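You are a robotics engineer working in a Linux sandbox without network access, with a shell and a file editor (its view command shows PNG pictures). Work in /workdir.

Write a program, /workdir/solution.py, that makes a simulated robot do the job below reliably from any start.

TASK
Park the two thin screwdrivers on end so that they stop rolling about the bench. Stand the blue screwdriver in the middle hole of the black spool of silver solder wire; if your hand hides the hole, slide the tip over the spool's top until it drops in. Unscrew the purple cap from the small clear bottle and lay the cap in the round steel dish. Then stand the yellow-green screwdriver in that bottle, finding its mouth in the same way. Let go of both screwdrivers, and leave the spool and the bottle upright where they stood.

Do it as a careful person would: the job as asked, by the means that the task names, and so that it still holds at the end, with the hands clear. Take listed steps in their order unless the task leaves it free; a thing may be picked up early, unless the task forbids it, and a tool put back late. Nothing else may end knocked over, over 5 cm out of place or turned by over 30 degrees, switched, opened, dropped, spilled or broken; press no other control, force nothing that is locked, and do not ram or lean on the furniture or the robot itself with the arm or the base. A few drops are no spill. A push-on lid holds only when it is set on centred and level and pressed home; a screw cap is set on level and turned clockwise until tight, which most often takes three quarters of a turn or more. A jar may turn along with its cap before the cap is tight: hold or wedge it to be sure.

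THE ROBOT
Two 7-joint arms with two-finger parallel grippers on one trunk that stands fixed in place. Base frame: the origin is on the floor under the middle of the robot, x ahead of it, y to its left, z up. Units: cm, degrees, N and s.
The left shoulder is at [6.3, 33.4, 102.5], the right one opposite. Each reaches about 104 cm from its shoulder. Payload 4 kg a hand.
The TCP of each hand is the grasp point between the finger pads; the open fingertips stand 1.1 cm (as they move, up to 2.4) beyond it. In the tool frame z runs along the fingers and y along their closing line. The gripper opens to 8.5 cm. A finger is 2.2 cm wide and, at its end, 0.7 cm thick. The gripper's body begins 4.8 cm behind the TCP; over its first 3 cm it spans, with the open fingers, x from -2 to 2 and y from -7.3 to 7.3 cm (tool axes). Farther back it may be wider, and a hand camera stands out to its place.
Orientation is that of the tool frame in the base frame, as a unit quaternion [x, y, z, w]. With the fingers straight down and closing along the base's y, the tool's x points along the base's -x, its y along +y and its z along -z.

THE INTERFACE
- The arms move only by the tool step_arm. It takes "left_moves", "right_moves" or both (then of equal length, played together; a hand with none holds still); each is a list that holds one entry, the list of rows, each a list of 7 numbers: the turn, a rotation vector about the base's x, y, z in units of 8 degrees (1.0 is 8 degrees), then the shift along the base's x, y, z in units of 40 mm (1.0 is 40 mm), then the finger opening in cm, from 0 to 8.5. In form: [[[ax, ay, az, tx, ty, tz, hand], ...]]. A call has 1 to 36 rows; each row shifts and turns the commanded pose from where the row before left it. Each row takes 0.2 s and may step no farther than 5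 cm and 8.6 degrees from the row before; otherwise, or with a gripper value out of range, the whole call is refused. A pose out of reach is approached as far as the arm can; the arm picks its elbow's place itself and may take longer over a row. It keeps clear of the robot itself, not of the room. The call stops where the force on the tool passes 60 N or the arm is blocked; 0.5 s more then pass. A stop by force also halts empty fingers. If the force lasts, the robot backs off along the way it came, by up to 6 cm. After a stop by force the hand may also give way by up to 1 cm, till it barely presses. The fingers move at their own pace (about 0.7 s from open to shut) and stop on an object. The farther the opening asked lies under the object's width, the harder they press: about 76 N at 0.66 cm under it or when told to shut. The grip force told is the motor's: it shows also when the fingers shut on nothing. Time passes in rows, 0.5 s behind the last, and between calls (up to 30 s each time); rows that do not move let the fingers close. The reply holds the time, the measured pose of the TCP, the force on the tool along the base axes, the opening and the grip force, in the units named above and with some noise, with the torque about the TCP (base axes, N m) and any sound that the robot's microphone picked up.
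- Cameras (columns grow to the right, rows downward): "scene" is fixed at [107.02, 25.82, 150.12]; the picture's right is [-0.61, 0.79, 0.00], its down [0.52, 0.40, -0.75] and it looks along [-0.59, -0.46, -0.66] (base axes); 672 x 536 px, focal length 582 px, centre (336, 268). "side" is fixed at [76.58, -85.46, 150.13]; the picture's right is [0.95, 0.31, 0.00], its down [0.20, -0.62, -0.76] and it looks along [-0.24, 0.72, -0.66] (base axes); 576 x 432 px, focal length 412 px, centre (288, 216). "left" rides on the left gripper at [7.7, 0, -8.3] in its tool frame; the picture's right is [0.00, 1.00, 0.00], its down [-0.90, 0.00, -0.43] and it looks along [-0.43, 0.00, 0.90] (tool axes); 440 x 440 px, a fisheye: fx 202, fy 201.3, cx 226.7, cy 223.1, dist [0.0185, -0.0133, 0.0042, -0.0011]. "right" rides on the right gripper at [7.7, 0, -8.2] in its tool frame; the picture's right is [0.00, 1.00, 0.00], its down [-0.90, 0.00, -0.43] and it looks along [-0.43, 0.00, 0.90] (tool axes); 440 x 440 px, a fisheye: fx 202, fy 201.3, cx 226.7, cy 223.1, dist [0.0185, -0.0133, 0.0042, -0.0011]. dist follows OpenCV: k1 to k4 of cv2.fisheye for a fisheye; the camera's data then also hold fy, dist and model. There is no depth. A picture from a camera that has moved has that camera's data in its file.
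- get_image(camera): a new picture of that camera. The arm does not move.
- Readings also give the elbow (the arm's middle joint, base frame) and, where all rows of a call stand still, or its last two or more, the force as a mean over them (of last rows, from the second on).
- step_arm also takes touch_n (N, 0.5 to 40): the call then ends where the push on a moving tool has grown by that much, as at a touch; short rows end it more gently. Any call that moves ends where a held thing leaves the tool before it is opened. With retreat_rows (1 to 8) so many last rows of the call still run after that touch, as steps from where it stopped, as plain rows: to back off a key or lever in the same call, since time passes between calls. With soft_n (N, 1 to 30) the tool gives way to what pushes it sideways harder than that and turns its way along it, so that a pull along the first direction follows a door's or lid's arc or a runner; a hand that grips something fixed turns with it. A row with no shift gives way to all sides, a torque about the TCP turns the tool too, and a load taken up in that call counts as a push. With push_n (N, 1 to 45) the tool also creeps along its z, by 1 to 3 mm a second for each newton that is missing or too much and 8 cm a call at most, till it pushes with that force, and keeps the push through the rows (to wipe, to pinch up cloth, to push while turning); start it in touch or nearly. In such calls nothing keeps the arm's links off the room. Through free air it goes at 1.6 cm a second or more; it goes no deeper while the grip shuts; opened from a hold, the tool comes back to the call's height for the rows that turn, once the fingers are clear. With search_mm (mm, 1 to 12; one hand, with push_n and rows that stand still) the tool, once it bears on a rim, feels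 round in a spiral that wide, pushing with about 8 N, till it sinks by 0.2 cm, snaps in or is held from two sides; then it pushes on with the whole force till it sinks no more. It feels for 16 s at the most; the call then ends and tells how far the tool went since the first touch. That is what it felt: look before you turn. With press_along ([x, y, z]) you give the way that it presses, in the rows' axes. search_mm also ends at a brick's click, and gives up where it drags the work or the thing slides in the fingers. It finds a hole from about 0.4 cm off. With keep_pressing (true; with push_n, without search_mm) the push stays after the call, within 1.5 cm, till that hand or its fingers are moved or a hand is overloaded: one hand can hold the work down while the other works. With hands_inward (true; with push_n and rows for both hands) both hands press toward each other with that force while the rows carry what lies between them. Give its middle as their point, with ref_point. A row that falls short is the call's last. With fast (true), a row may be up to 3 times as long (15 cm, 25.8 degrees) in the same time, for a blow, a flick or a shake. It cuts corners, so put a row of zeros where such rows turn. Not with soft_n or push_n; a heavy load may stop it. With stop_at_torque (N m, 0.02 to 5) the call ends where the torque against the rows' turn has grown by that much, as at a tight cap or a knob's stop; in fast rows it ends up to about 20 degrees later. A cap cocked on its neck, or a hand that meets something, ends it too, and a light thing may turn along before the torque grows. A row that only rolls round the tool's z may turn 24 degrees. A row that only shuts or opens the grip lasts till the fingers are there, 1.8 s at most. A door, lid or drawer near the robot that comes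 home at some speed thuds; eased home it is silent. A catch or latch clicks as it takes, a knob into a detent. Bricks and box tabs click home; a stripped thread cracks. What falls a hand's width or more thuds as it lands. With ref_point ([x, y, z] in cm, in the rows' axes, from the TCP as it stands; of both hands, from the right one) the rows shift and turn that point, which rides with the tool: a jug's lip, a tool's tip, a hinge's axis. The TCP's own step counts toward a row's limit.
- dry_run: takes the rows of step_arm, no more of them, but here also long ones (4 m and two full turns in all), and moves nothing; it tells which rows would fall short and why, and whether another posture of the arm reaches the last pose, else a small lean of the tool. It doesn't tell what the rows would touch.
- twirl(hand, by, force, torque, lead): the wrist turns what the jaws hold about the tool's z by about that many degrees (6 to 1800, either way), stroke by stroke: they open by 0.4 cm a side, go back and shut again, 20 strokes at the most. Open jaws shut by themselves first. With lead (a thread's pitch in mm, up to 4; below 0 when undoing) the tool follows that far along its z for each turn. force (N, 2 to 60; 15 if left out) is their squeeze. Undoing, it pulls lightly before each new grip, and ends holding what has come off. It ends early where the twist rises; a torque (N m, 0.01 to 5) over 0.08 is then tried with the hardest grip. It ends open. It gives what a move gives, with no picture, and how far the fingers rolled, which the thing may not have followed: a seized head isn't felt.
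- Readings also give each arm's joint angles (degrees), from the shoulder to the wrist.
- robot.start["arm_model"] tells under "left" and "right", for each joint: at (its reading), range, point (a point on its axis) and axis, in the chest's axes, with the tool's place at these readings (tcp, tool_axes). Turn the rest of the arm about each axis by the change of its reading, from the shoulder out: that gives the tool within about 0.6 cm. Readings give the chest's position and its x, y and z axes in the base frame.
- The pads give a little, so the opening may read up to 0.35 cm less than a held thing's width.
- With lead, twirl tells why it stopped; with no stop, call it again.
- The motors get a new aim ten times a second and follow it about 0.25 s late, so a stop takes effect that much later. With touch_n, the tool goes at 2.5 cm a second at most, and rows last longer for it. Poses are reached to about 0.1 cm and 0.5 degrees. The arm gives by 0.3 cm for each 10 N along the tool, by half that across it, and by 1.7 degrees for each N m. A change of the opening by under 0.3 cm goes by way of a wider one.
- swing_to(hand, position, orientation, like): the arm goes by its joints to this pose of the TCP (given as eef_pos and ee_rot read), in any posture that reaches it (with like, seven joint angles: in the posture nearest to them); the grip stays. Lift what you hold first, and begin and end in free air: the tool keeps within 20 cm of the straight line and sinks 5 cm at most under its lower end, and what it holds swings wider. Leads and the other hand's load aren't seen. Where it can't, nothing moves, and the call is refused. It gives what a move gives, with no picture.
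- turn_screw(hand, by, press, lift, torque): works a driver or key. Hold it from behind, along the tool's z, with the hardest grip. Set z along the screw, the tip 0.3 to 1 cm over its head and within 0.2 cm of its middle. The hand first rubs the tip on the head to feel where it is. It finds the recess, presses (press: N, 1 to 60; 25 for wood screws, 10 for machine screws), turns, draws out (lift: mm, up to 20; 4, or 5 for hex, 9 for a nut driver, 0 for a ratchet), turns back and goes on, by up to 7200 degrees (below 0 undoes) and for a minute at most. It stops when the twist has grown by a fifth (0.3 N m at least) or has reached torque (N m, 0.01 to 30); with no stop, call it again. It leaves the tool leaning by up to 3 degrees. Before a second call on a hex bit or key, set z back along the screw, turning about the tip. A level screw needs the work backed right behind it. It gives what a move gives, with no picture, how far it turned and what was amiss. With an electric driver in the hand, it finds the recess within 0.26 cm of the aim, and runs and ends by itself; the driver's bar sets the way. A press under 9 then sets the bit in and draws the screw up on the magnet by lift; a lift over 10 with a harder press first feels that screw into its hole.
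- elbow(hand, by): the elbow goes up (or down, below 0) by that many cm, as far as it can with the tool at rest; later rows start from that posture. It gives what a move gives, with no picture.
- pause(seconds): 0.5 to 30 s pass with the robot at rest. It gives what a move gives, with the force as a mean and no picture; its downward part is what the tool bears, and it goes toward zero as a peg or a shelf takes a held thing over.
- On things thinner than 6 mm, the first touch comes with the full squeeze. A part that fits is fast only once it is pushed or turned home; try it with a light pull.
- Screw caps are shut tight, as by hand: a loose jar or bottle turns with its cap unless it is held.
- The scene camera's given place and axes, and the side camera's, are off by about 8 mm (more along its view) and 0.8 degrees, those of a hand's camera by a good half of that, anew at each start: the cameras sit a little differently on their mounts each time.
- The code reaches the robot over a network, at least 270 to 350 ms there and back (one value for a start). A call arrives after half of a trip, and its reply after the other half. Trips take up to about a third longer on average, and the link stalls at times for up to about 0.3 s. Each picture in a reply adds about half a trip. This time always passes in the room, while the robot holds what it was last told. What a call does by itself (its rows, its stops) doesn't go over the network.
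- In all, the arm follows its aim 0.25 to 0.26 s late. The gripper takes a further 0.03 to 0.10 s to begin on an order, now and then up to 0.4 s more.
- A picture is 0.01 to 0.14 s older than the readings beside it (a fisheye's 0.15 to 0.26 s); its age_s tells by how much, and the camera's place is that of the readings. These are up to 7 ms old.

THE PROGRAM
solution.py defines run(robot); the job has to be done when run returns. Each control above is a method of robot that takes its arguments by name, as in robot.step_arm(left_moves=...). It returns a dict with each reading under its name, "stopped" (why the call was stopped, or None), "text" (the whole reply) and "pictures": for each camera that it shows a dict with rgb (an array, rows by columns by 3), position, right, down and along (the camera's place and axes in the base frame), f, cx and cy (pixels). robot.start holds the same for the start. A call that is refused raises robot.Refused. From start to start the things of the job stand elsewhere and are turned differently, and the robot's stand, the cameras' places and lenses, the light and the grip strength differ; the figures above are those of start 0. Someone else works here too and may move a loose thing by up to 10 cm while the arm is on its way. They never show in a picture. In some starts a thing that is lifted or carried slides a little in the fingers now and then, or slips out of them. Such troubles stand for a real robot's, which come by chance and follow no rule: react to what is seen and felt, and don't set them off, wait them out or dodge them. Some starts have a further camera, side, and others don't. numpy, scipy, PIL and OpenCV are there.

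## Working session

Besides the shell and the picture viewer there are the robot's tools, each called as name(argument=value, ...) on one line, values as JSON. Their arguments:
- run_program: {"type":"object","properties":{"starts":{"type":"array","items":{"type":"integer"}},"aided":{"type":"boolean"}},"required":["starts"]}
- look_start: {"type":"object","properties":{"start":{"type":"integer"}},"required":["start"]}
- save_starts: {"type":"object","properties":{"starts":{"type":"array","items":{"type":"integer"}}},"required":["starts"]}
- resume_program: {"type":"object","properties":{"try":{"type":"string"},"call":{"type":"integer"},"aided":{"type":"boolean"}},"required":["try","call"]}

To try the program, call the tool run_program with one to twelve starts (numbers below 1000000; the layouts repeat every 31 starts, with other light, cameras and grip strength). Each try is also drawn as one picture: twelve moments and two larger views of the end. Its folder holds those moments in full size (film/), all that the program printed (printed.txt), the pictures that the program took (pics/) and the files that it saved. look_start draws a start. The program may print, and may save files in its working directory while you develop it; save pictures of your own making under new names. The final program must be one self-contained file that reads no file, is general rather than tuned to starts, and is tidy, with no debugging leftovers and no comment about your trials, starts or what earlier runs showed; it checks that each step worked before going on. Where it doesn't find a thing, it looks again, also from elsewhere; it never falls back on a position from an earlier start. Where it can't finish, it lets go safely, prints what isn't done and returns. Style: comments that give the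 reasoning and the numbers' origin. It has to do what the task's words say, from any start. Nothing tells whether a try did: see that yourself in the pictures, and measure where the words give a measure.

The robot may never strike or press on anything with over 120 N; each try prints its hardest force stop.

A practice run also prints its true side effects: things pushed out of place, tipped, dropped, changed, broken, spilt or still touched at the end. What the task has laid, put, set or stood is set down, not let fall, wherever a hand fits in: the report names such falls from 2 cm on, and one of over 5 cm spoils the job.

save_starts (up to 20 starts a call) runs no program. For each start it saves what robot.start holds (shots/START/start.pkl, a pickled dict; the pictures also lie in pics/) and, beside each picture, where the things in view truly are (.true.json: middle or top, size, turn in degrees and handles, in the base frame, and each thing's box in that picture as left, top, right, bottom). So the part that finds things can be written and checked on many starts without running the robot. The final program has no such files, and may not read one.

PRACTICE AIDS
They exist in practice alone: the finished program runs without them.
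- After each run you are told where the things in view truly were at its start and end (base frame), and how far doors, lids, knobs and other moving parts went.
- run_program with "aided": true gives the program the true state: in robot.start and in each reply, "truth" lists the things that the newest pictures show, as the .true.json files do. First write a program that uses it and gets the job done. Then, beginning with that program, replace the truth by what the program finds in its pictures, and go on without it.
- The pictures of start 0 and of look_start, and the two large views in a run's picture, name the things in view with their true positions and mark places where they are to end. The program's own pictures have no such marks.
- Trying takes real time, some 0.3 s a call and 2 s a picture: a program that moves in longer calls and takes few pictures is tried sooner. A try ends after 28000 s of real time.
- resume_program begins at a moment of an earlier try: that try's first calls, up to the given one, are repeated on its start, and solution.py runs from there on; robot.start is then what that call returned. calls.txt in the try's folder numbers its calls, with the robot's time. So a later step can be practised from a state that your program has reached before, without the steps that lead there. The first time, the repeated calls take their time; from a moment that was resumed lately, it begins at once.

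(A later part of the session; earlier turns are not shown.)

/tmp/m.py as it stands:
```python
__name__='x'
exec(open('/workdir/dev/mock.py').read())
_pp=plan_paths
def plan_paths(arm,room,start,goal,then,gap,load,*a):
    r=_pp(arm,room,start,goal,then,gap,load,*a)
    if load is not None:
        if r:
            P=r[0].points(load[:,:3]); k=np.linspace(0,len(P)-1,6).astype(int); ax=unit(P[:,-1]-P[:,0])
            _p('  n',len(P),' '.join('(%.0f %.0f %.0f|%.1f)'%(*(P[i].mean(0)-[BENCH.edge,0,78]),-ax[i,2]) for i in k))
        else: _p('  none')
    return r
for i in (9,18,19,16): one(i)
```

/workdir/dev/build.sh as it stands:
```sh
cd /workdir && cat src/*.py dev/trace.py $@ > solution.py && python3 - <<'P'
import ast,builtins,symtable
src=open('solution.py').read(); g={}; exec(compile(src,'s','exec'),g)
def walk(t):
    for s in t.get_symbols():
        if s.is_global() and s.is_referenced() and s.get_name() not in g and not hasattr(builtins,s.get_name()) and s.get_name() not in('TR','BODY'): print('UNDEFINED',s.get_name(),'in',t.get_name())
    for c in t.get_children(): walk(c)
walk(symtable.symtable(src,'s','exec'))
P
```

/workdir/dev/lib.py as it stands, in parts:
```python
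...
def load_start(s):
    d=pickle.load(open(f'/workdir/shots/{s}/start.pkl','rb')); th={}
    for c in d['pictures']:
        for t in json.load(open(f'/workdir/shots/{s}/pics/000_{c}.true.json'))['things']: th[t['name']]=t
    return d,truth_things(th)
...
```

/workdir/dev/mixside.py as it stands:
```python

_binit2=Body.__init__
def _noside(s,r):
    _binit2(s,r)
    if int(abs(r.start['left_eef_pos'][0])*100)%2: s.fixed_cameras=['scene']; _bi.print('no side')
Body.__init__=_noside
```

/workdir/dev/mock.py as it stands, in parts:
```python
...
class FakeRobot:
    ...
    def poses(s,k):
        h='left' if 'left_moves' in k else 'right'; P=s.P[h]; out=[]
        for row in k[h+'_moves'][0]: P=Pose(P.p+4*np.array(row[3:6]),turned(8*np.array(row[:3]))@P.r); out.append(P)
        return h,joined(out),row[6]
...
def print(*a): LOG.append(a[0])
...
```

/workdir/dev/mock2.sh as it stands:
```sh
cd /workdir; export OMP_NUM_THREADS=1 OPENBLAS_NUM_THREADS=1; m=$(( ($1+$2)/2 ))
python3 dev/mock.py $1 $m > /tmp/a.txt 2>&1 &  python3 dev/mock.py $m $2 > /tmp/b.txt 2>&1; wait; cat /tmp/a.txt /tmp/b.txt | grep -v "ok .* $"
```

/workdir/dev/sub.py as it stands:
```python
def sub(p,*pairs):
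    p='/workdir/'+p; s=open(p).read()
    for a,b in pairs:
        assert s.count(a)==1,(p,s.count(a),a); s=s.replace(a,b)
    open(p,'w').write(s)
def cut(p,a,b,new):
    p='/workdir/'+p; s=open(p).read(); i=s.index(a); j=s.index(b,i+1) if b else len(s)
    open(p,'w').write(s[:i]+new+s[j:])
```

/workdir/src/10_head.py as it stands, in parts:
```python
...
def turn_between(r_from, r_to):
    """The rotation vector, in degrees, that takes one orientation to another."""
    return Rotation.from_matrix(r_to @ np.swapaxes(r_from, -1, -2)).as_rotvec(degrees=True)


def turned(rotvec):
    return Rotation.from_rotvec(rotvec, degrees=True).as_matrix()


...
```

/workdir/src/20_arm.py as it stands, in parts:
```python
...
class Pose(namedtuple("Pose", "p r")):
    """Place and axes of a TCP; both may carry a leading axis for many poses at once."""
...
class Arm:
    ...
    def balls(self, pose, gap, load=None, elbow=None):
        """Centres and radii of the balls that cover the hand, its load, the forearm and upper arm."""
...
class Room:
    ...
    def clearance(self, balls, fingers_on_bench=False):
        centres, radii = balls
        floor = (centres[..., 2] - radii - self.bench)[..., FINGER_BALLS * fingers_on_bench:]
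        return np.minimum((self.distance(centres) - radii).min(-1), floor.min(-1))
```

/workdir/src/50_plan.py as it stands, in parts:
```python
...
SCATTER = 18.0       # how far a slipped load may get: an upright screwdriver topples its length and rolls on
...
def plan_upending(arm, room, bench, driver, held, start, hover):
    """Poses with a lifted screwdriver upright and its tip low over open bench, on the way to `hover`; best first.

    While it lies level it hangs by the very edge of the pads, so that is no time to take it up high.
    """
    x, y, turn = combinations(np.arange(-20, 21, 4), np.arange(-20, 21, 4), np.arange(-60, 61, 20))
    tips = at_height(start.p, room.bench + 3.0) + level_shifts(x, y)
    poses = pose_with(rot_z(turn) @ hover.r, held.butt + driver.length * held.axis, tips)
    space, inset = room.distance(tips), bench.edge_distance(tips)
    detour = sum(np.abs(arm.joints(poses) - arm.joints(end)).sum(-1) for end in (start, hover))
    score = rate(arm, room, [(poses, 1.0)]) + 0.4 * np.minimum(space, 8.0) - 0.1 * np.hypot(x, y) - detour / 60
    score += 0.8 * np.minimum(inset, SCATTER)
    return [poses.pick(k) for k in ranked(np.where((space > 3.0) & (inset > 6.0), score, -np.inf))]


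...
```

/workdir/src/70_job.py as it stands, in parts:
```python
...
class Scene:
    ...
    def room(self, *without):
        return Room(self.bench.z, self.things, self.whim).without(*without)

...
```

```bash
cd /workdir && python3 - <<'E'
exec(open('/workdir/dev/sub.py').read())
sub('src/50_plan.py',("""    score += 0.8 * np.minimum(inset, SCATTER)
""","""    halfway = Pose((start.p + poses.p) / 2, turned(turn_between(start.r, poses.r) / 2) @ start.r)
    score += 0.8 * np.minimum(inset, SCATTER) + 2 * np.clip(room.clearance(arm.balls(halfway, 1.0)), 0.0, 4.0)
"""))
E
python3 /tmp/m.py; python3 - <<'E'
exec(open('/workdir/dev/lib.py').read())
for i in (9,18,19): print(load_start(i)[1].values())
E
```

```text
  n 33 (15 21 3|-0.0) (18 21 13|0.0) (18 19 13|0.2) (18 17 12|0.6) (19 16 12|0.8) (19 14 11|1.0)
  n 24 (5 -30 15|-0.0) (13 -30 13|-0.0) (15 -31 12|-0.0) (17 -33 11|-0.0) (18 -35 9|-0.0) (20 -37 7|-0.0)
  n 14 (19 -10 3|-0.0) (18 -10 3|-0.0) (17 -10 3|-0.0) (16 -10 3|-0.0) (16 -10 3|-0.0) (15 -10 3|-0.0)
  n 36 (15 -10 3|0.0) (15 -9 17|0.0) (13 -8 19|0.3) (14 -5 17|0.8) (18 -5 18|1.0) (18 -4 10|1.0)
  none
  n 21 (18 -4 10|1.0) (18 -12 11|1.0) (18 -20 14|1.0) (18 -27 18|1.0) (13 -30 20|1.0) (5 -30 20|1.0)
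9 ok   steps 4 calls 155 cpu 10 (1.3, 'bottle') 0.8 [13, 21] out 3.25 rows 139 
  n 32 (13 -23 3|-0.0) (18 -17 7|0.1) (18 -6 7|0.3) (18 6 8|0.6) (18 19 9|0.9) (15 30 11|1.0)
  n 26 (7 -10 15|-0.0) (16 -11 14|-0.0) (17 -20 13|-0.0) (17 -30 12|-0.0) (18 -40 11|-0.0) (13 -44 7|-0.0)
  n 44 (5 10 3|-0.0) (11 8 18|-0.0) (13 7 24|0.3) (16 6 24|0.7) (19 5 25|1.0) (20 5 10|1.0)
  n 16 (20 5 10|1.0) (19 2 14|1.0) (19 -4 17|1.0) (18 -9 20|1.0) (13 -10 20|1.0) (7 -10 20|1.0)
18 ok   steps 3 calls 140 cpu 10 (1.3, 'bottle') 1.3 [10, 26] out 3.23 rows 129 
  n 32 (9 33 3|-0.0) (18 32 4|0.1) (17 26 5|0.5) (18 20 7|0.8) (18 13 10|1.0) (7 12 11|1.0)
  n 14 (16 -20 15|-0.0) (17 -23 14|-0.0) (17 -29 14|-0.0) (18 -33 14|-0.0) (15 -35 11|-0.0) (11 -35 7|-0.0)
  n 19 (21 1 3|-0.0) (19 -1 4|-0.1) (15 -3 5|-0.2) (13 -4 5|-0.2) (11 -4 4|-0.1) (10 -3 3|-0.0)
  n 44 (10 -3 3|0.0) (8 0 19|0.0) (7 12 18|0.5) (14 14 21|0.9) (20 -0 25|1.0) (21 -2 10|1.0)
  n 14 (21 -2 10|1.0) (21 -2 13|1.0) (20 -5 16|1.0) (19 -9 17|1.0) (18 -14 19|1.0) (16 -20 20|1.0)
19 ok   steps 4 calls 155 cpu 7 (1.4, 'bottle') 1.0 [9, 23] out 3.73 rows 134 
  n 34 (13 8 3|-0.0) (18 10 4|0.1) (18 13 6|0.5) (18 15 8|0.7) (18 19 10|1.0) (7 20 11|1.0)
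  n 13 (6 -23 15|-0.0) (10 -23 15|-0.0) (11 -26 13|-0.0) (11 -31 11|-0.0) (11 -35 10|-0.0) (10 -40 7|-0.0)
  n 7 (27 -12 3|-0.0) (26 -11 3|-0.0) (24 -10 3|-0.0) (23 -8 3|-0.0) (22 -7 3|-0.0) (19 -4 3|-0.0)
  n 22 (19 -4 3|0.0) (19 -4 5|0.3) (18 -3 6|0.5) (18 -1 8|0.8) (19 -0 9|0.9) (20 1 10|1.0)
  n 17 (20 1 10|1.0) (18 -1 13|1.0) (16 -6 15|1.0) (13 -11 17|1.0) (10 -16 18|1.0) (6 -22 20|1.0)
16 ok   steps 4 calls 151 cpu 9 (1.3, 'bottle') 0.7 [10, 10] out 3.79 rows 105 
dict_values([Rod(butt=array([67.55, 23.79, 78.5 ]), axis=array([ 0.87, -0.48,  0.  ])), Rod(butt=array([81.89, -6.16, 78.4 ]), axis=array([-0.82, -0.57,  0.  ])), array([77. , 12.6, 78. ]), array([ 63. , -29.7,  78. ]), array([ 77.3, -37. ,  78. ])])
dict_values([Rod(butt=array([ 59.44, -21.16,  78.5 ]), axis=array([ 0.97, -0.26,  0.  ])), Rod(butt=array([55.79,  3.27, 78.4 ]), axis=array([0.22, 0.97, 0.  ])), array([67.7, 28.3, 78. ]), array([59.1, -9.8, 78. ]), array([ 65.2, -43.9,  78. ])])
dict_values([Rod(butt=array([67.75, 29.83, 78.5 ]), axis=array([0.77, 0.64, 0.  ])), Rod(butt=array([90.97,  2.73, 78.4 ]), axis=array([-0.97, -0.26,  0.  ])), array([69.1, 13.2, 78. ]), array([ 79.3, -19.6,  78. ]), array([ 73.9, -35.3,  78. ])])
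```

```bash
cd /workdir && python3 - <<'E'
exec(open('/workdir/dev/sub.py').read())
sub('src/50_plan.py',("""    halfway = Pose((start.p + poses.p) / 2, turned(turn_between(start.r, poses.r) / 2) @ start.r)
    score += 0.8 * np.minimum(inset, SCATTER) + 2 * np.clip(room.clearance(arm.balls(halfway, 1.0)), 0.0, 4.0)
""","""    score += 0.8 * np.minimum(inset, SCATTER)
"""))
E
grep -n "\.travel(" src/*.py; sh dev/build.sh dev/mixside.py; sh dev/mock2.sh 30 90 | cut -c1-200; cat src/*.py > backup/v031.py
```

```text
src/70_job.py:37:                if body.travel(hand, pose, above_all):
src/70_job.py:40:            body.travel(hand, body.park_pose(hand), above_all)
src/70_job.py:134:        return any(body.travel(hand, pose, self.room()) for pose in poses[:24:3])
src/70_job.py:161:            return body.travel(hand, goal, self.room(), self.bench, then, margins)
src/70_job.py:172:                if body.travel(mover, pose, self.room()) and travel(ROOMY):
src/70_job.py:408:                if body.travel(hand, pose, room, scene.bench):
src/70_job.py:608:        body.travel(other, body.park_pose(other), scene.room())
failed []
failed []
```

run_program(starts=[30,51,52,53,54,55,56,57,58,59,60,61], aided=true)

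```text
start 30: the program ran to its end; ended at 499 s after 293 calls; force stops 0; side effects: none; picture: runs/031_start30/film.png
truly, at the start (base frame, cm): blue screwdriver middle [52.5, 18.3, 78.5], turned -170.0 degrees; solder spool middle [64.1, 34.3, 79.4], turned -7.0 degrees; small clear bottle middle [59.2, -23.2, 83.6], turned -47.0 degrees; steel parts dish middle [59.6, -36.7, 80.1], turned -170.0 degrees; green screwdriver middle [61.7, 8.1, 78.4], turned 2.0 degrees; lid middle [59.2, -23.2, 88.6], turned -47.0 degrees
truly, at the end (base frame, cm): blue screwdriver middle [65.6, 34.0, 83.1], turned -74.0 degrees; solder spool middle [64.1, 34.3, 79.4], turned -7.0 degrees; small clear bottle middle [59.1, -23.2, 83.6], turned -46.0 degrees; steel parts dish middle [59.6, -36.7, 80.1], turned -170.0 degrees; green screwdriver middle [58.7, -23.1, 85.1], turned -110.0 degrees; lid middle [59.8, -36.7, 79.3], turned -62.0 degrees; charging cable middle [88.6, 30.6, 78.2]; usb plug middle [84.6, 66.5, 110.0], turned 108.0 degrees
truly, parts that move: charger switch turns from -9 (shut) to 9 (open) degrees: -9 at the start, -9 to -9 on the way, -9 at the end
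no side
Done: both screwdrivers stand and the cap lies in the dish.
calls 293 pics 74 cpu 29

start 51: the program ran to its end; ended at 614 s after 402 calls; force stops 0; side effects: none; picture: runs/031_start51/film.png
truly, at the start (base frame, cm): blue screwdriver middle [66.0, -23.4, 78.5], turned -25.0 degrees; solder spool middle [74.4, 10.2, 79.4], turned 171.0 degrees; small clear bottle middle [77.7, -37.0, 83.6], turned -102.0 degrees; steel parts dish middle [80.6, -52.8, 80.1], turned -39.0 degrees; green screwdriver middle [84.7, -32.9, 78.4], turned 8.0 degrees
truly, at the end (base frame, cm): blue screwdriver middle [75.7, 9.6, 83.2], turned -9.0 degrees; solder spool middle [74.4, 10.2, 79.4], turned 171.0 degrees; small clear bottle middle [77.7, -37.0, 83.6], turned -103.0 degrees; steel parts dish middle [80.6, -52.8, 80.1], turned -39.0 degrees; green screwdriver middle [77.5, -37.5, 85.1], turned -139.0 degrees; lid middle [79.2, -52.8, 79.3], turned 169.0 degrees; usb plug middle [94.6, 56.5, 110.0], turned 108.0 degrees
truly, parts that move: charger switch turns from -9 (shut) to 9 (open) degrees: -9 at the start, -9 to -9 on the way, -9 at the end
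no side
Setback: the right hand has lost what it held.
Setback: the right hand has lost what it held.
Done: both screwdrivers stand and the cap lies in the dish.
calls 402 pics 107 cpu 32

start 52: the program ran to its end; ended at 512 s after 337 calls; force stops 0; side effects: none; picture: runs/031_start52/film.png
truly, at the start (base frame, cm): blue screwdriver middle [59.4, 0.1, 78.5], turned -28.0 degrees; solder spool middle [81.6, 18.5, 79.4], turned 73.0 degrees; small clear bottle middle [77.7, -12.4, 83.6], turned -149.0 degrees; steel parts dish middle [73.7, -43.5, 80.1], turned -79.0 degrees; green screwdriver middle [61.7, -12.5, 78.4], turned -72.0 degrees; lid middle [77.7, -12.4, 88.6], turned -149.0 degrees
truly, at the end (base frame, cm): blue screwdriver middle [82.9, 19.3, 83.1], turned -39.0 degrees; solder spool middle [81.6, 18.5, 79.4], turned 73.0 degrees; small clear bottle middle [77.7, -12.4, 83.6], turned -150.0 degrees; steel parts dish middle [73.7, -43.5, 80.1], turned -79.0 degrees; green screwdriver middle [77.5, -12.0, 85.1], turned -130.0 degrees; lid middle [73.8, -43.4, 79.3], turned 121.0 degrees; usb plug middle [89.6, 56.5, 110.0], turned 108.0 degrees; earbud middle [91.7, 55.3, 112.1], turned 130.0 degrees; thick usb cable middle [89.9, 55.9, 121.7]; earbud middle [92.6, 55.3, 120.3], turned 127.0 degrees; earphone cable middle [91.9, 55.4, 122.1]; usb plug middle [91.0, 57.1, 121.7], turned 139.0 degrees
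truly, parts that move: charger switch turns from -9 (shut) to 9 (open) degrees: -9 at the start, -9 to -9 on the way, -9 at the end
no side
Setback: the yellow-green screwdriver has moved.
Done: both screwdrivers stand and the cap lies in the dish.
calls 337 pics 87 cpu 28

start 53: the program ran to its end; ended at 467 s after 307 calls; force stops 0; side effects: none; picture: runs/031_start53/film.png
truly, at the start (base frame, cm): blue screwdriver middle [78.9, -19.4, 78.5], turned 41.0 degrees; solder spool middle [71.0, 9.2, 79.4], turned -43.0 degrees; small clear bottle middle [69.3, -37.2, 83.6], turned 0.0 degrees; steel parts dish middle [72.3, -52.7, 80.1], turned -145.0 degrees; green screwdriver middle [66.9, -25.0, 78.4], turned -43.0 degrees
truly, at the end (base frame, cm): blue screwdriver middle [70.9, 10.7, 83.1], turned 22.0 degrees; solder spool middle [71.0, 9.2, 79.4], turned -43.0 degrees; small clear bottle middle [69.3, -37.3, 83.6], turned -1.0 degrees; steel parts dish middle [72.3, -52.7, 80.1], turned -145.0 degrees; green screwdriver middle [69.1, -37.7, 85.1], turned -50.0 degrees; lid middle [72.2, -52.7, 79.3], turned -16.0 degrees; charging cable middle [93.6, 25.6, 78.2]
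truly, parts that move: charger switch turns from -9 (shut) to 9 (open) degrees: -9 at the start, -9 to -9 on the way, -9 at the end; top bench drawer unit drawer slides from 0 (shut) to 273 (open) mm: 0 at the start, 0 to 0 on the way, 0 at the end
Done: both screwdrivers stand and the cap lies in the dish.
calls 307 pics 96 cpu 30

start 54: the program ran to its end; ended at 504 s after 315 calls; force stops 0; side effects: none; picture: runs/031_start54/film.png
truly, at the start (base frame, cm): blue screwdriver middle [66.2, -2.0, 78.5], turned -174.0 degrees; solder spool middle [71.6, 10.0, 79.4], turned -135.0 degrees; small clear bottle middle [59.6, -28.2, 83.6], turned 109.0 degrees; steel parts dish middle [65.0, -52.0, 80.1], turned 146.0 degrees; green screwdriver middle [69.2, -25.1, 78.4], turned -4.0 degrees; lid middle [59.6, -28.2, 88.6], turned 109.0 degrees
truly, at the end (base frame, cm): blue screwdriver middle [72.9, 9.3, 83.2], turned -116.0 degrees; solder spool middle [71.6, 10.0, 79.4], turned -135.0 degrees; small clear bottle middle [59.5, -28.3, 83.6], turned 108.0 degrees; steel parts dish middle [65.0, -52.0, 80.1], turned 146.0 degrees; green screwdriver middle [59.5, -28.7, 85.1], turned -20.0 degrees; lid middle [65.3, -52.2, 79.3], turned 89.0 degrees; usb plug middle [89.6, 56.5, 110.0], turned 108.0 degrees; earbud middle [91.7, 55.3, 112.1], turned 130.0 degrees; thick usb cable middle [89.9, 55.9, 121.7]; earbud middle [92.6, 55.3, 120.3], turned 127.0 degrees; earphone cable middle [91.9, 55.4, 122.1]; usb plug middle [91.0, 57.1, 121.7], turned 139.0 degrees
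truly, parts that move: charger switch turns from -9 (shut) to 9 (open) degrees: -9 at the start, -9 to -9 on the way, -9 at the end; top bench drawer unit drawer slides from 0 (shut) to 273 (open) mm: 0 at the start, 0 to 0 on the way, 0 at the end
no side
Setback: the blue screwdriver has moved.
Done: both screwdrivers stand and the cap lies in the dish.
calls 315 pics 83 cpu 36

start 55: the program ran to its end; ended at 554 s after 344 calls; force stops 0; side effects: none; picture: runs/031_start55/film.png
truly, at the start (base frame, cm): blue screwdriver middle [70.7, -16.3, 78.5], turned -58.0 degrees; solder spool middle [80.5, 29.3, 79.4], turned 20.0 degrees; small clear bottle middle [77.4, -2.4, 83.6], turned -111.0 degrees; steel parts dish middle [77.1, -39.6, 80.1], turned 37.0 degrees; green screwdriver middle [86.9, -10.9, 78.4], turned -144.0 degrees
truly, at the end (base frame, cm): blue screwdriver middle [81.6, 28.5, 83.1], turned -29.0 degrees; solder spool middle [80.4, 29.3, 79.4], turned 20.0 degrees; small clear bottle middle [77.3, -2.5, 83.6], turned -111.0 degrees; steel parts dish middle [77.1, -39.6, 80.1], turned 37.0 degrees; green screwdriver middle [77.0, -2.3, 85.1], turned -110.0 degrees; lid middle [77.5, -39.5, 79.3], turned 154.0 degrees; usb plug middle [94.6, 56.5, 110.0], turned 108.0 degrees
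truly, parts that move: charger switch turns from -9 (shut) to 9 (open) degrees: -9 at the start, -9 to -9 on the way, -9 at the end
no side
Done: both screwdrivers stand and the cap lies in the dish.
calls 344 pics 86 cpu 29

start 56: the program ran to its end; ended at 457 s after 285 calls; force stops 0; side effects: none; picture: runs/031_start56/film.png
truly, at the start (base frame, cm): blue screwdriver middle [77.3, 20.4, 78.5], turned 30.0 degrees; solder spool middle [87.0, 18.1, 79.4], turned -15.0 degrees; small clear bottle middle [75.9, -21.5, 83.6], turned -119.0 degrees; steel parts dish middle [75.4, -43.7, 80.1], turned 66.0 degrees; green screwdriver middle [75.8, -3.3, 78.4], turned 69.0 degrees
truly, at the end (base frame, cm): blue screwdriver middle [87.1, 19.5, 83.1], turned -36.0 degrees; solder spool middle [87.0, 18.0, 79.4], turned -15.0 degrees; small clear bottle middle [76.0, -21.8, 83.6], turned -119.0 degrees; steel parts dish middle [75.4, -43.7, 80.1], turned 66.0 degrees; green screwdriver middle [75.7, -22.2, 85.1], turned -29.0 degrees; lid middle [75.5, -43.8, 79.3], turned -164.0 degrees; usb plug middle [94.6, 56.5, 110.0], turned 108.0 degrees
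truly, parts that move: charger switch turns from -9 (shut) to 9 (open) degrees: -9 at the start, -9 to -9 on the way, -9 at the end
no side
Done: both screwdrivers stand and the cap lies in the dish.
calls 285 pics 74 cpu 26

start 57: the program ran to its end; ended at 520 s after 333 calls; force stops 0; side effects: none; picture: runs/031_start57/film.png
truly, at the start (base frame, cm): blue screwdriver middle [57.4, -25.3, 78.5], turned -168.0 degrees; solder spool middle [82.6, 8.8, 79.4], turned 25.0 degrees; small clear bottle middle [78.2, -20.8, 83.6], turned 55.0 degrees; steel parts dish middle [76.7, -35.4, 80.1], turned 62.0 degrees; green screwdriver middle [76.0, -6.0, 78.4], turned -39.0 degrees
truly, at the end (base frame, cm): blue screwdriver middle [83.0, 10.0, 83.1], turned -95.0 degrees; solder spool middle [82.4, 8.6, 79.4], turned 25.0 degrees; small clear bottle middle [78.2, -21.0, 83.6], turned 55.0 degrees; steel parts dish middle [76.7, -35.4, 80.1], turned 62.0 degrees; green screwdriver middle [77.8, -21.2, 85.1], turned -90.0 degrees; lid middle [76.9, -35.3, 79.3], turned -41.0 degrees; charging cable middle [93.6, 25.6, 78.2]; earbud middle [91.7, 60.3, 112.1], turned 130.0 degrees
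truly, parts that move: charger switch turns from -9 (shut) to 9 (open) degrees: -9 at the start, -9 to -9 on the way, -9 at the end
no side
Done: both screwdrivers stand and the cap lies in the dish.
calls 333 pics 86 cpu 29

start 58: the program ran to its end; ended at 467 s after 286 calls; force stops 0; side effects: none; picture: runs/031_start58/film.png
truly, at the start (base frame, cm): blue screwdriver middle [70.9, 23.8, 78.5], turned 51.0 degrees; solder spool middle [59.5, 31.4, 79.4], turned 141.0 degrees; small clear bottle middle [64.4, -0.3, 83.6], turned -103.0 degrees; steel parts dish middle [63.1, -39.0, 80.1], turned 62.0 degrees; green screwdriver middle [63.5, -14.7, 78.4], turned 100.0 degrees; lid middle [64.4, -0.3, 88.6], turned -103.0 degrees
truly, at the end (base frame, cm): blue screwdriver middle [60.5, 32.5, 83.1], turned -15.0 degrees; solder spool middle [59.5, 31.4, 79.4], turned 141.0 degrees; small clear bottle middle [64.5, -0.4, 83.6], turned -104.0 degrees; steel parts dish middle [63.1, -39.0, 80.1], turned 62.0 degrees; green screwdriver middle [64.4, 0.0, 85.1], turned -170.0 degrees; lid middle [63.3, -38.8, 79.3], turned -135.0 degrees; charging cable middle [88.6, 30.6, 78.2]
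truly, parts that move: charger switch turns from -9 (shut) to 9 (open) degrees: -9 at the start, -9 to -9 on the way, -9 at the end; top bench drawer unit drawer slides from 0 (shut) to 273 (open) mm: 0 at the start, 0 to 0 on the way, 0 at the end
no side
Done: both screwdrivers stand and the cap lies in the dish.
calls 286 pics 74 cpu 30

start 59: the program ran to its end; ended at 637 s after 412 calls; force stops 0; side effects: none; picture: runs/031_start59/film.png
truly, at the start (base frame, cm): blue screwdriver middle [72.9, 25.5, 78.5], turned -174.0 degrees; solder spool middle [85.7, 17.1, 79.4], turned -160.0 degrees; small clear bottle middle [87.2, -25.3, 83.6], turned -109.0 degrees; steel parts dish middle [78.6, -42.1, 80.1], turned 31.0 degrees; green screwdriver middle [69.0, 8.4, 78.4], turned -91.0 degrees
truly, at the end (base frame, cm): blue screwdriver middle [87.2, 16.7, 83.2], turned -135.0 degrees; solder spool middle [85.7, 17.1, 79.4], turned -160.0 degrees; small clear bottle middle [87.1, -25.5, 83.6], turned -109.0 degrees; steel parts dish middle [78.6, -42.1, 80.1], turned 31.0 degrees; green screwdriver middle [86.8, -25.2, 85.1], turned -130.0 degrees; lid middle [80.3, -40.4, 79.3], turned 176.0 degrees
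truly, parts that move: charger switch turns from -9 (shut) to 9 (open) degrees: -9 at the start, -9 to -9 on the way, -9 at the end; top bench drawer unit drawer slides from 0 (shut) to 273 (open) mm: 0 at the start, 0 to 0 on the way, 0 at the end
no side
Setback: the fingers missed the blue screwdriver.
Done: both screwdrivers stand and the cap lies in the dish.
calls 412 pics 95 cpu 29

start 60: the program ran to its end; ended at 475 s after 295 calls; force stops 0; side effects: none; picture: runs/031_start60/film.png
truly, at the start (base frame, cm): blue screwdriver middle [66.3, -16.4, 78.5], turned 32.0 degrees; solder spool middle [78.9, 19.2, 79.4], turned 20.0 degrees; small clear bottle middle [75.1, -4.5, 83.6], turned 10.0 degrees; steel parts dish middle [78.5, -42.7, 80.1], turned 107.0 degrees; green screwdriver middle [71.7, -25.5, 78.4], turned 89.0 degrees; lid middle [75.1, -4.5, 88.6], turned 10.0 degrees
truly, at the end (base frame, cm): blue screwdriver middle [80.4, 19.4, 83.2], turned -54.0 degrees; solder spool middle [78.9, 19.2, 79.4], turned 20.0 degrees; small clear bottle middle [75.2, -4.6, 83.6], turned 13.0 degrees; steel parts dish middle [78.5, -42.7, 80.1], turned 107.0 degrees; green screwdriver middle [75.2, -5.0, 85.1], turned -30.0 degrees; lid middle [78.6, -42.9, 79.3], turned -99.0 degrees; usb plug middle [89.6, 56.5, 110.0], turned 108.0 degrees; earbud middle [91.7, 55.3, 112.1], turned 130.0 degrees; thick usb cable middle [89.9, 55.9, 121.7]; earbud middle [92.6, 55.3, 120.3], turned 127.0 degrees; earphone cable middle [91.9, 55.4, 122.1]; usb plug middle [91.0, 57.1, 121.7], turned 139.0 degrees
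truly, parts that move: charger switch turns from -9 (shut) to 9 (open) degrees: -9 at the start, -9 to -9 on the way, -9 at the end
no side
Done: both screwdrivers stand and the cap lies in the dish.
calls 295 pics 74 cpu 31

start 61: the program ran to its end; ended at 577 s after 351 calls; force stops 0; side effects: none; picture: runs/031_start61/film.png
truly, at the start (base frame, cm): blue screwdriver middle [52.5, 18.3, 78.5], turned -170.0 degrees; solder spool middle [64.1, 34.3, 79.4], turned -7.0 degrees; small clear bottle middle [59.2, -23.2, 83.6], turned -47.0 degrees; steel parts dish middle [59.6, -36.7, 80.1], turned -170.0 degrees; green screwdriver middle [61.7, 8.1, 78.4], turned 2.0 degrees; lid middle [59.2, -23.2, 88.6], turned -47.0 degrees
truly, at the end (base frame, cm): blue screwdriver middle [65.0, 33.1, 83.1], turned -76.0 degrees; solder spool middle [64.1, 34.3, 79.4], turned -7.0 degrees; small clear bottle middle [59.2, -23.2, 83.6], turned -47.0 degrees; steel parts dish middle [59.6, -36.7, 80.1], turned -170.0 degrees; green screwdriver middle [58.8, -23.0, 85.1], turned -109.0 degrees; lid middle [59.6, -36.7, 79.3], turned -62.0 degrees; charging cable middle [88.6, 30.6, 78.2]; usb plug middle [84.6, 66.5, 110.0], turned 108.0 degrees
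truly, parts that move: charger switch turns from -9 (shut) to 9 (open) degrees: -9 at the start, -9 to -9 on the way, -9 at the end
Setback: the blue screwdriver has moved.
Done: both screwdrivers stand and the cap lies in the dish.
calls 351 pics 112 cpu 47
```

```bash
cd /workdir && wc -l src/*.py && cat dev/tr.sh && sh dev/tr.sh 31 59 200 | head -150
```

```text
   115 src/10_head.py
    26 src/15_things.py
   262 src/20_arm.py
   218 src/30_camera.py
   317 src/40_see.py
   510 src/50_plan.py
   194 src/60_body.py
   695 src/70_job.py
  2337 total
# tr.sh run start [before]
grep -v "find \|pics\|elbow" /workdir/runs/$(printf %03d $1)_start$2/trace.txt | sed 's/the force on the tool changed by as much as was asked/TOUCH/; s/ q \[[^]]*\]//; s/step_ //' | grep -B${3:-10} "PRINT Setback" | cut -c1-190
[0] >> get_ready 
[1]   swing r   t 7.7 [59.05, -30.0, 106.48] F [0.6, -0.1, 0.0] g 8.51  
[3]   swing l   t 16.5 [58.98, 30.03, 106.47] F [0.8, 0.2, 0.1] g 8.53  
[7]    rough_height 78.00 2.6s
[8]   l 6  t 24.1 [64.03, 13.29, 100.21] F [0.2, 0.6, 0.3] g 8.53  
[12]   l 6  t 29.4 [63.46, 15.68, 100.06] F [0.1, 0.4, -0.7] g 8.53  
[13]   l 5  t 31.2 [63.17, 18.0, 99.97] F [1.1, 0.5, 0.6] g 8.53  
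[14]   l 6  t 33.2 [62.76, 20.56, 100.01] F [0.1, -0.3, -0.1] g 8.53  
[15]   l 5  t 35.1 [62.4, 22.72, 99.93] F [-0.4, 0.3, -0.1] g 8.53  
[17]   l 6  t 38.7 [61.93, 25.03, 100.0] F [0.8, 1.1, -0.1] g 8.53  
[21]   l 5  t 43.9 [62.78, 27.71, 99.95] F [0.2, 0.1, 0.0] g 8.53  
[22]   l 5  t 45.8 [63.32, 30.61, 100.0] F [1.0, 0.8, 0.3] g 8.53  
[23]   l 5  t 47.6 [64.0, 32.85, 100.0] F [0.2, -0.6, 0.7] g 8.53  
[26]   l 5  t 51.5 [61.52, 31.41, 103.35] F [-0.2, 0.7, 0.5] g 8.53  
[27]   l 5  t 53.3 [59.07, 29.98, 106.55] F [0.1, 0.8, 0.9] g 8.53  
[28]   r 6  t 55.5 [63.83, -13.09, 99.9] F [0.8, -1.4, 0.9] g 8.51  
[32]   r 6  t 60.7 [63.48, -15.69, 99.94] F [0.3, -0.4, 0.4] g 8.51  
[33]   r 5  t 62.6 [63.11, -17.99, 99.95] F [-0.5, -0.5, -0.5] g 8.51  
[34]   r 6  t 64.6 [62.72, -20.47, 99.91] F [0.2, 0.2, -0.4] g 8.51  
[35]   r 5  t 66.5 [62.43, -22.64, 99.94] F [-0.4, 0.1, 0.5] g 8.51  
[37]   r 6  t 69.9 [62.02, -24.97, 99.95] F [0.1, 0.4, 0.3] g 8.51  
[41]   r 5  t 75.5 [62.66, -27.76, 100.04] F [0.2, 0.4, 0.5] g 8.51  
[42]   r 5  t 77.3 [63.36, -30.6, 99.98] F [-1.8, 0.2, 0.2] g 8.51  
[43]   r 5  t 79.2 [64.06, -32.94, 99.99] F [0.8, -0.2, -0.9] g 8.51  
[46]   r 5  t 83.1 [61.47, -31.44, 103.26] F [-0.9, -0.8, -0.1] g 8.51  
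[47]   r 5  t 85.0 [59.01, -29.93, 106.42] F [-0.1, -0.3, -0.1] g 8.51  
[47]    calibrate (77.93 0.04) 1.9s
[47] >> survey 
[51]    find_standing (0.07 ([84.34 20.19 88.57] [ 0.08 -0.35 -0.93])) 0.3s
[51] PRINT Next: stand the blue screwdriver in the spool.
[51]    plan_lean [ 0.    0.    0.    0.    0.   -0.4  -0.82 -1.08 -1.05 -0.75 -0.32  0.  ] 1.4s
[51]    plan_direct (10.84 left P[73.41 22.   80.41]z[-0.  0. -1.] ([2.2  0.   1.96] [-1. -0.  0.])) 0.1s
[51] >> pick 
[52]   l 1  t 94.6 [59.05, 30.0, 106.52] F [0.35, 0.15, -0.07] g 3.23  
[53]   l 5  t 96.4 [66.21, 25.99, 100.53] F [0.8, -0.3, 0.6] g 3.23  
[55]   l 5  t 100.0 [73.52, 22.02, 94.51] F [0.1, 1.0, 1.1] g 3.23  
[56]    go True 0.0s
[60]    find_standing (0.06 ([84.92 19.97 88.28] [ 0.14 -0.36 -0.92])) 0.3s
[61]   l 3  t 105.7 [73.44, 22.04, 85.41] F [0.2, -0.3, 0.0] g 3.23  
[62]    go True 0.0s
[66]    find_standing (0.06 ([84.39 18.94 88.94] [ 0.09 -0.2  -0.98])) 0.3s
[67]     TRUTH blue screwdriver [72.9, 25.5, 78.5] -> [68.4, 18.5, 78.5] -167.0 1
[67]   l 9 4.0 t 112.5 [73.25, 22.08, 80.97] F [0.2, 0.3, 0.4] g 3.23  
[68]   l 18 2.5 t 116.1 [73.32, 22.05, 80.34] F [-0.8, 0.7, 1.3] g 3.23  stopped in row 14 (left hand): TOUCH
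[70]   l 2  t 118.7 [73.32, 22.11, 80.41] F [-0.6, 0.3, -1.0] g 3.23  
[71]   l 1  t 120.0 [73.32, 22.11, 80.42] F [-0.19, -0.07, -0.09] g 1.63  
[72]   l 1  t 121.2 [73.32, 22.11, 80.41] F [-0.07, 0.03, 0.05] g 0.0  
[73]   l 1  t 122.6 [73.32, 22.11, 80.42] F [0.07, 0.1, -0.05] g 3.23  
[74]   l 6  t 124.7 [73.27, 22.04, 85.4] F [-0.4, -0.8, -0.4] g 3.23  
[74] PRINT Setback: the fingers missed the blue screwdriver.
```

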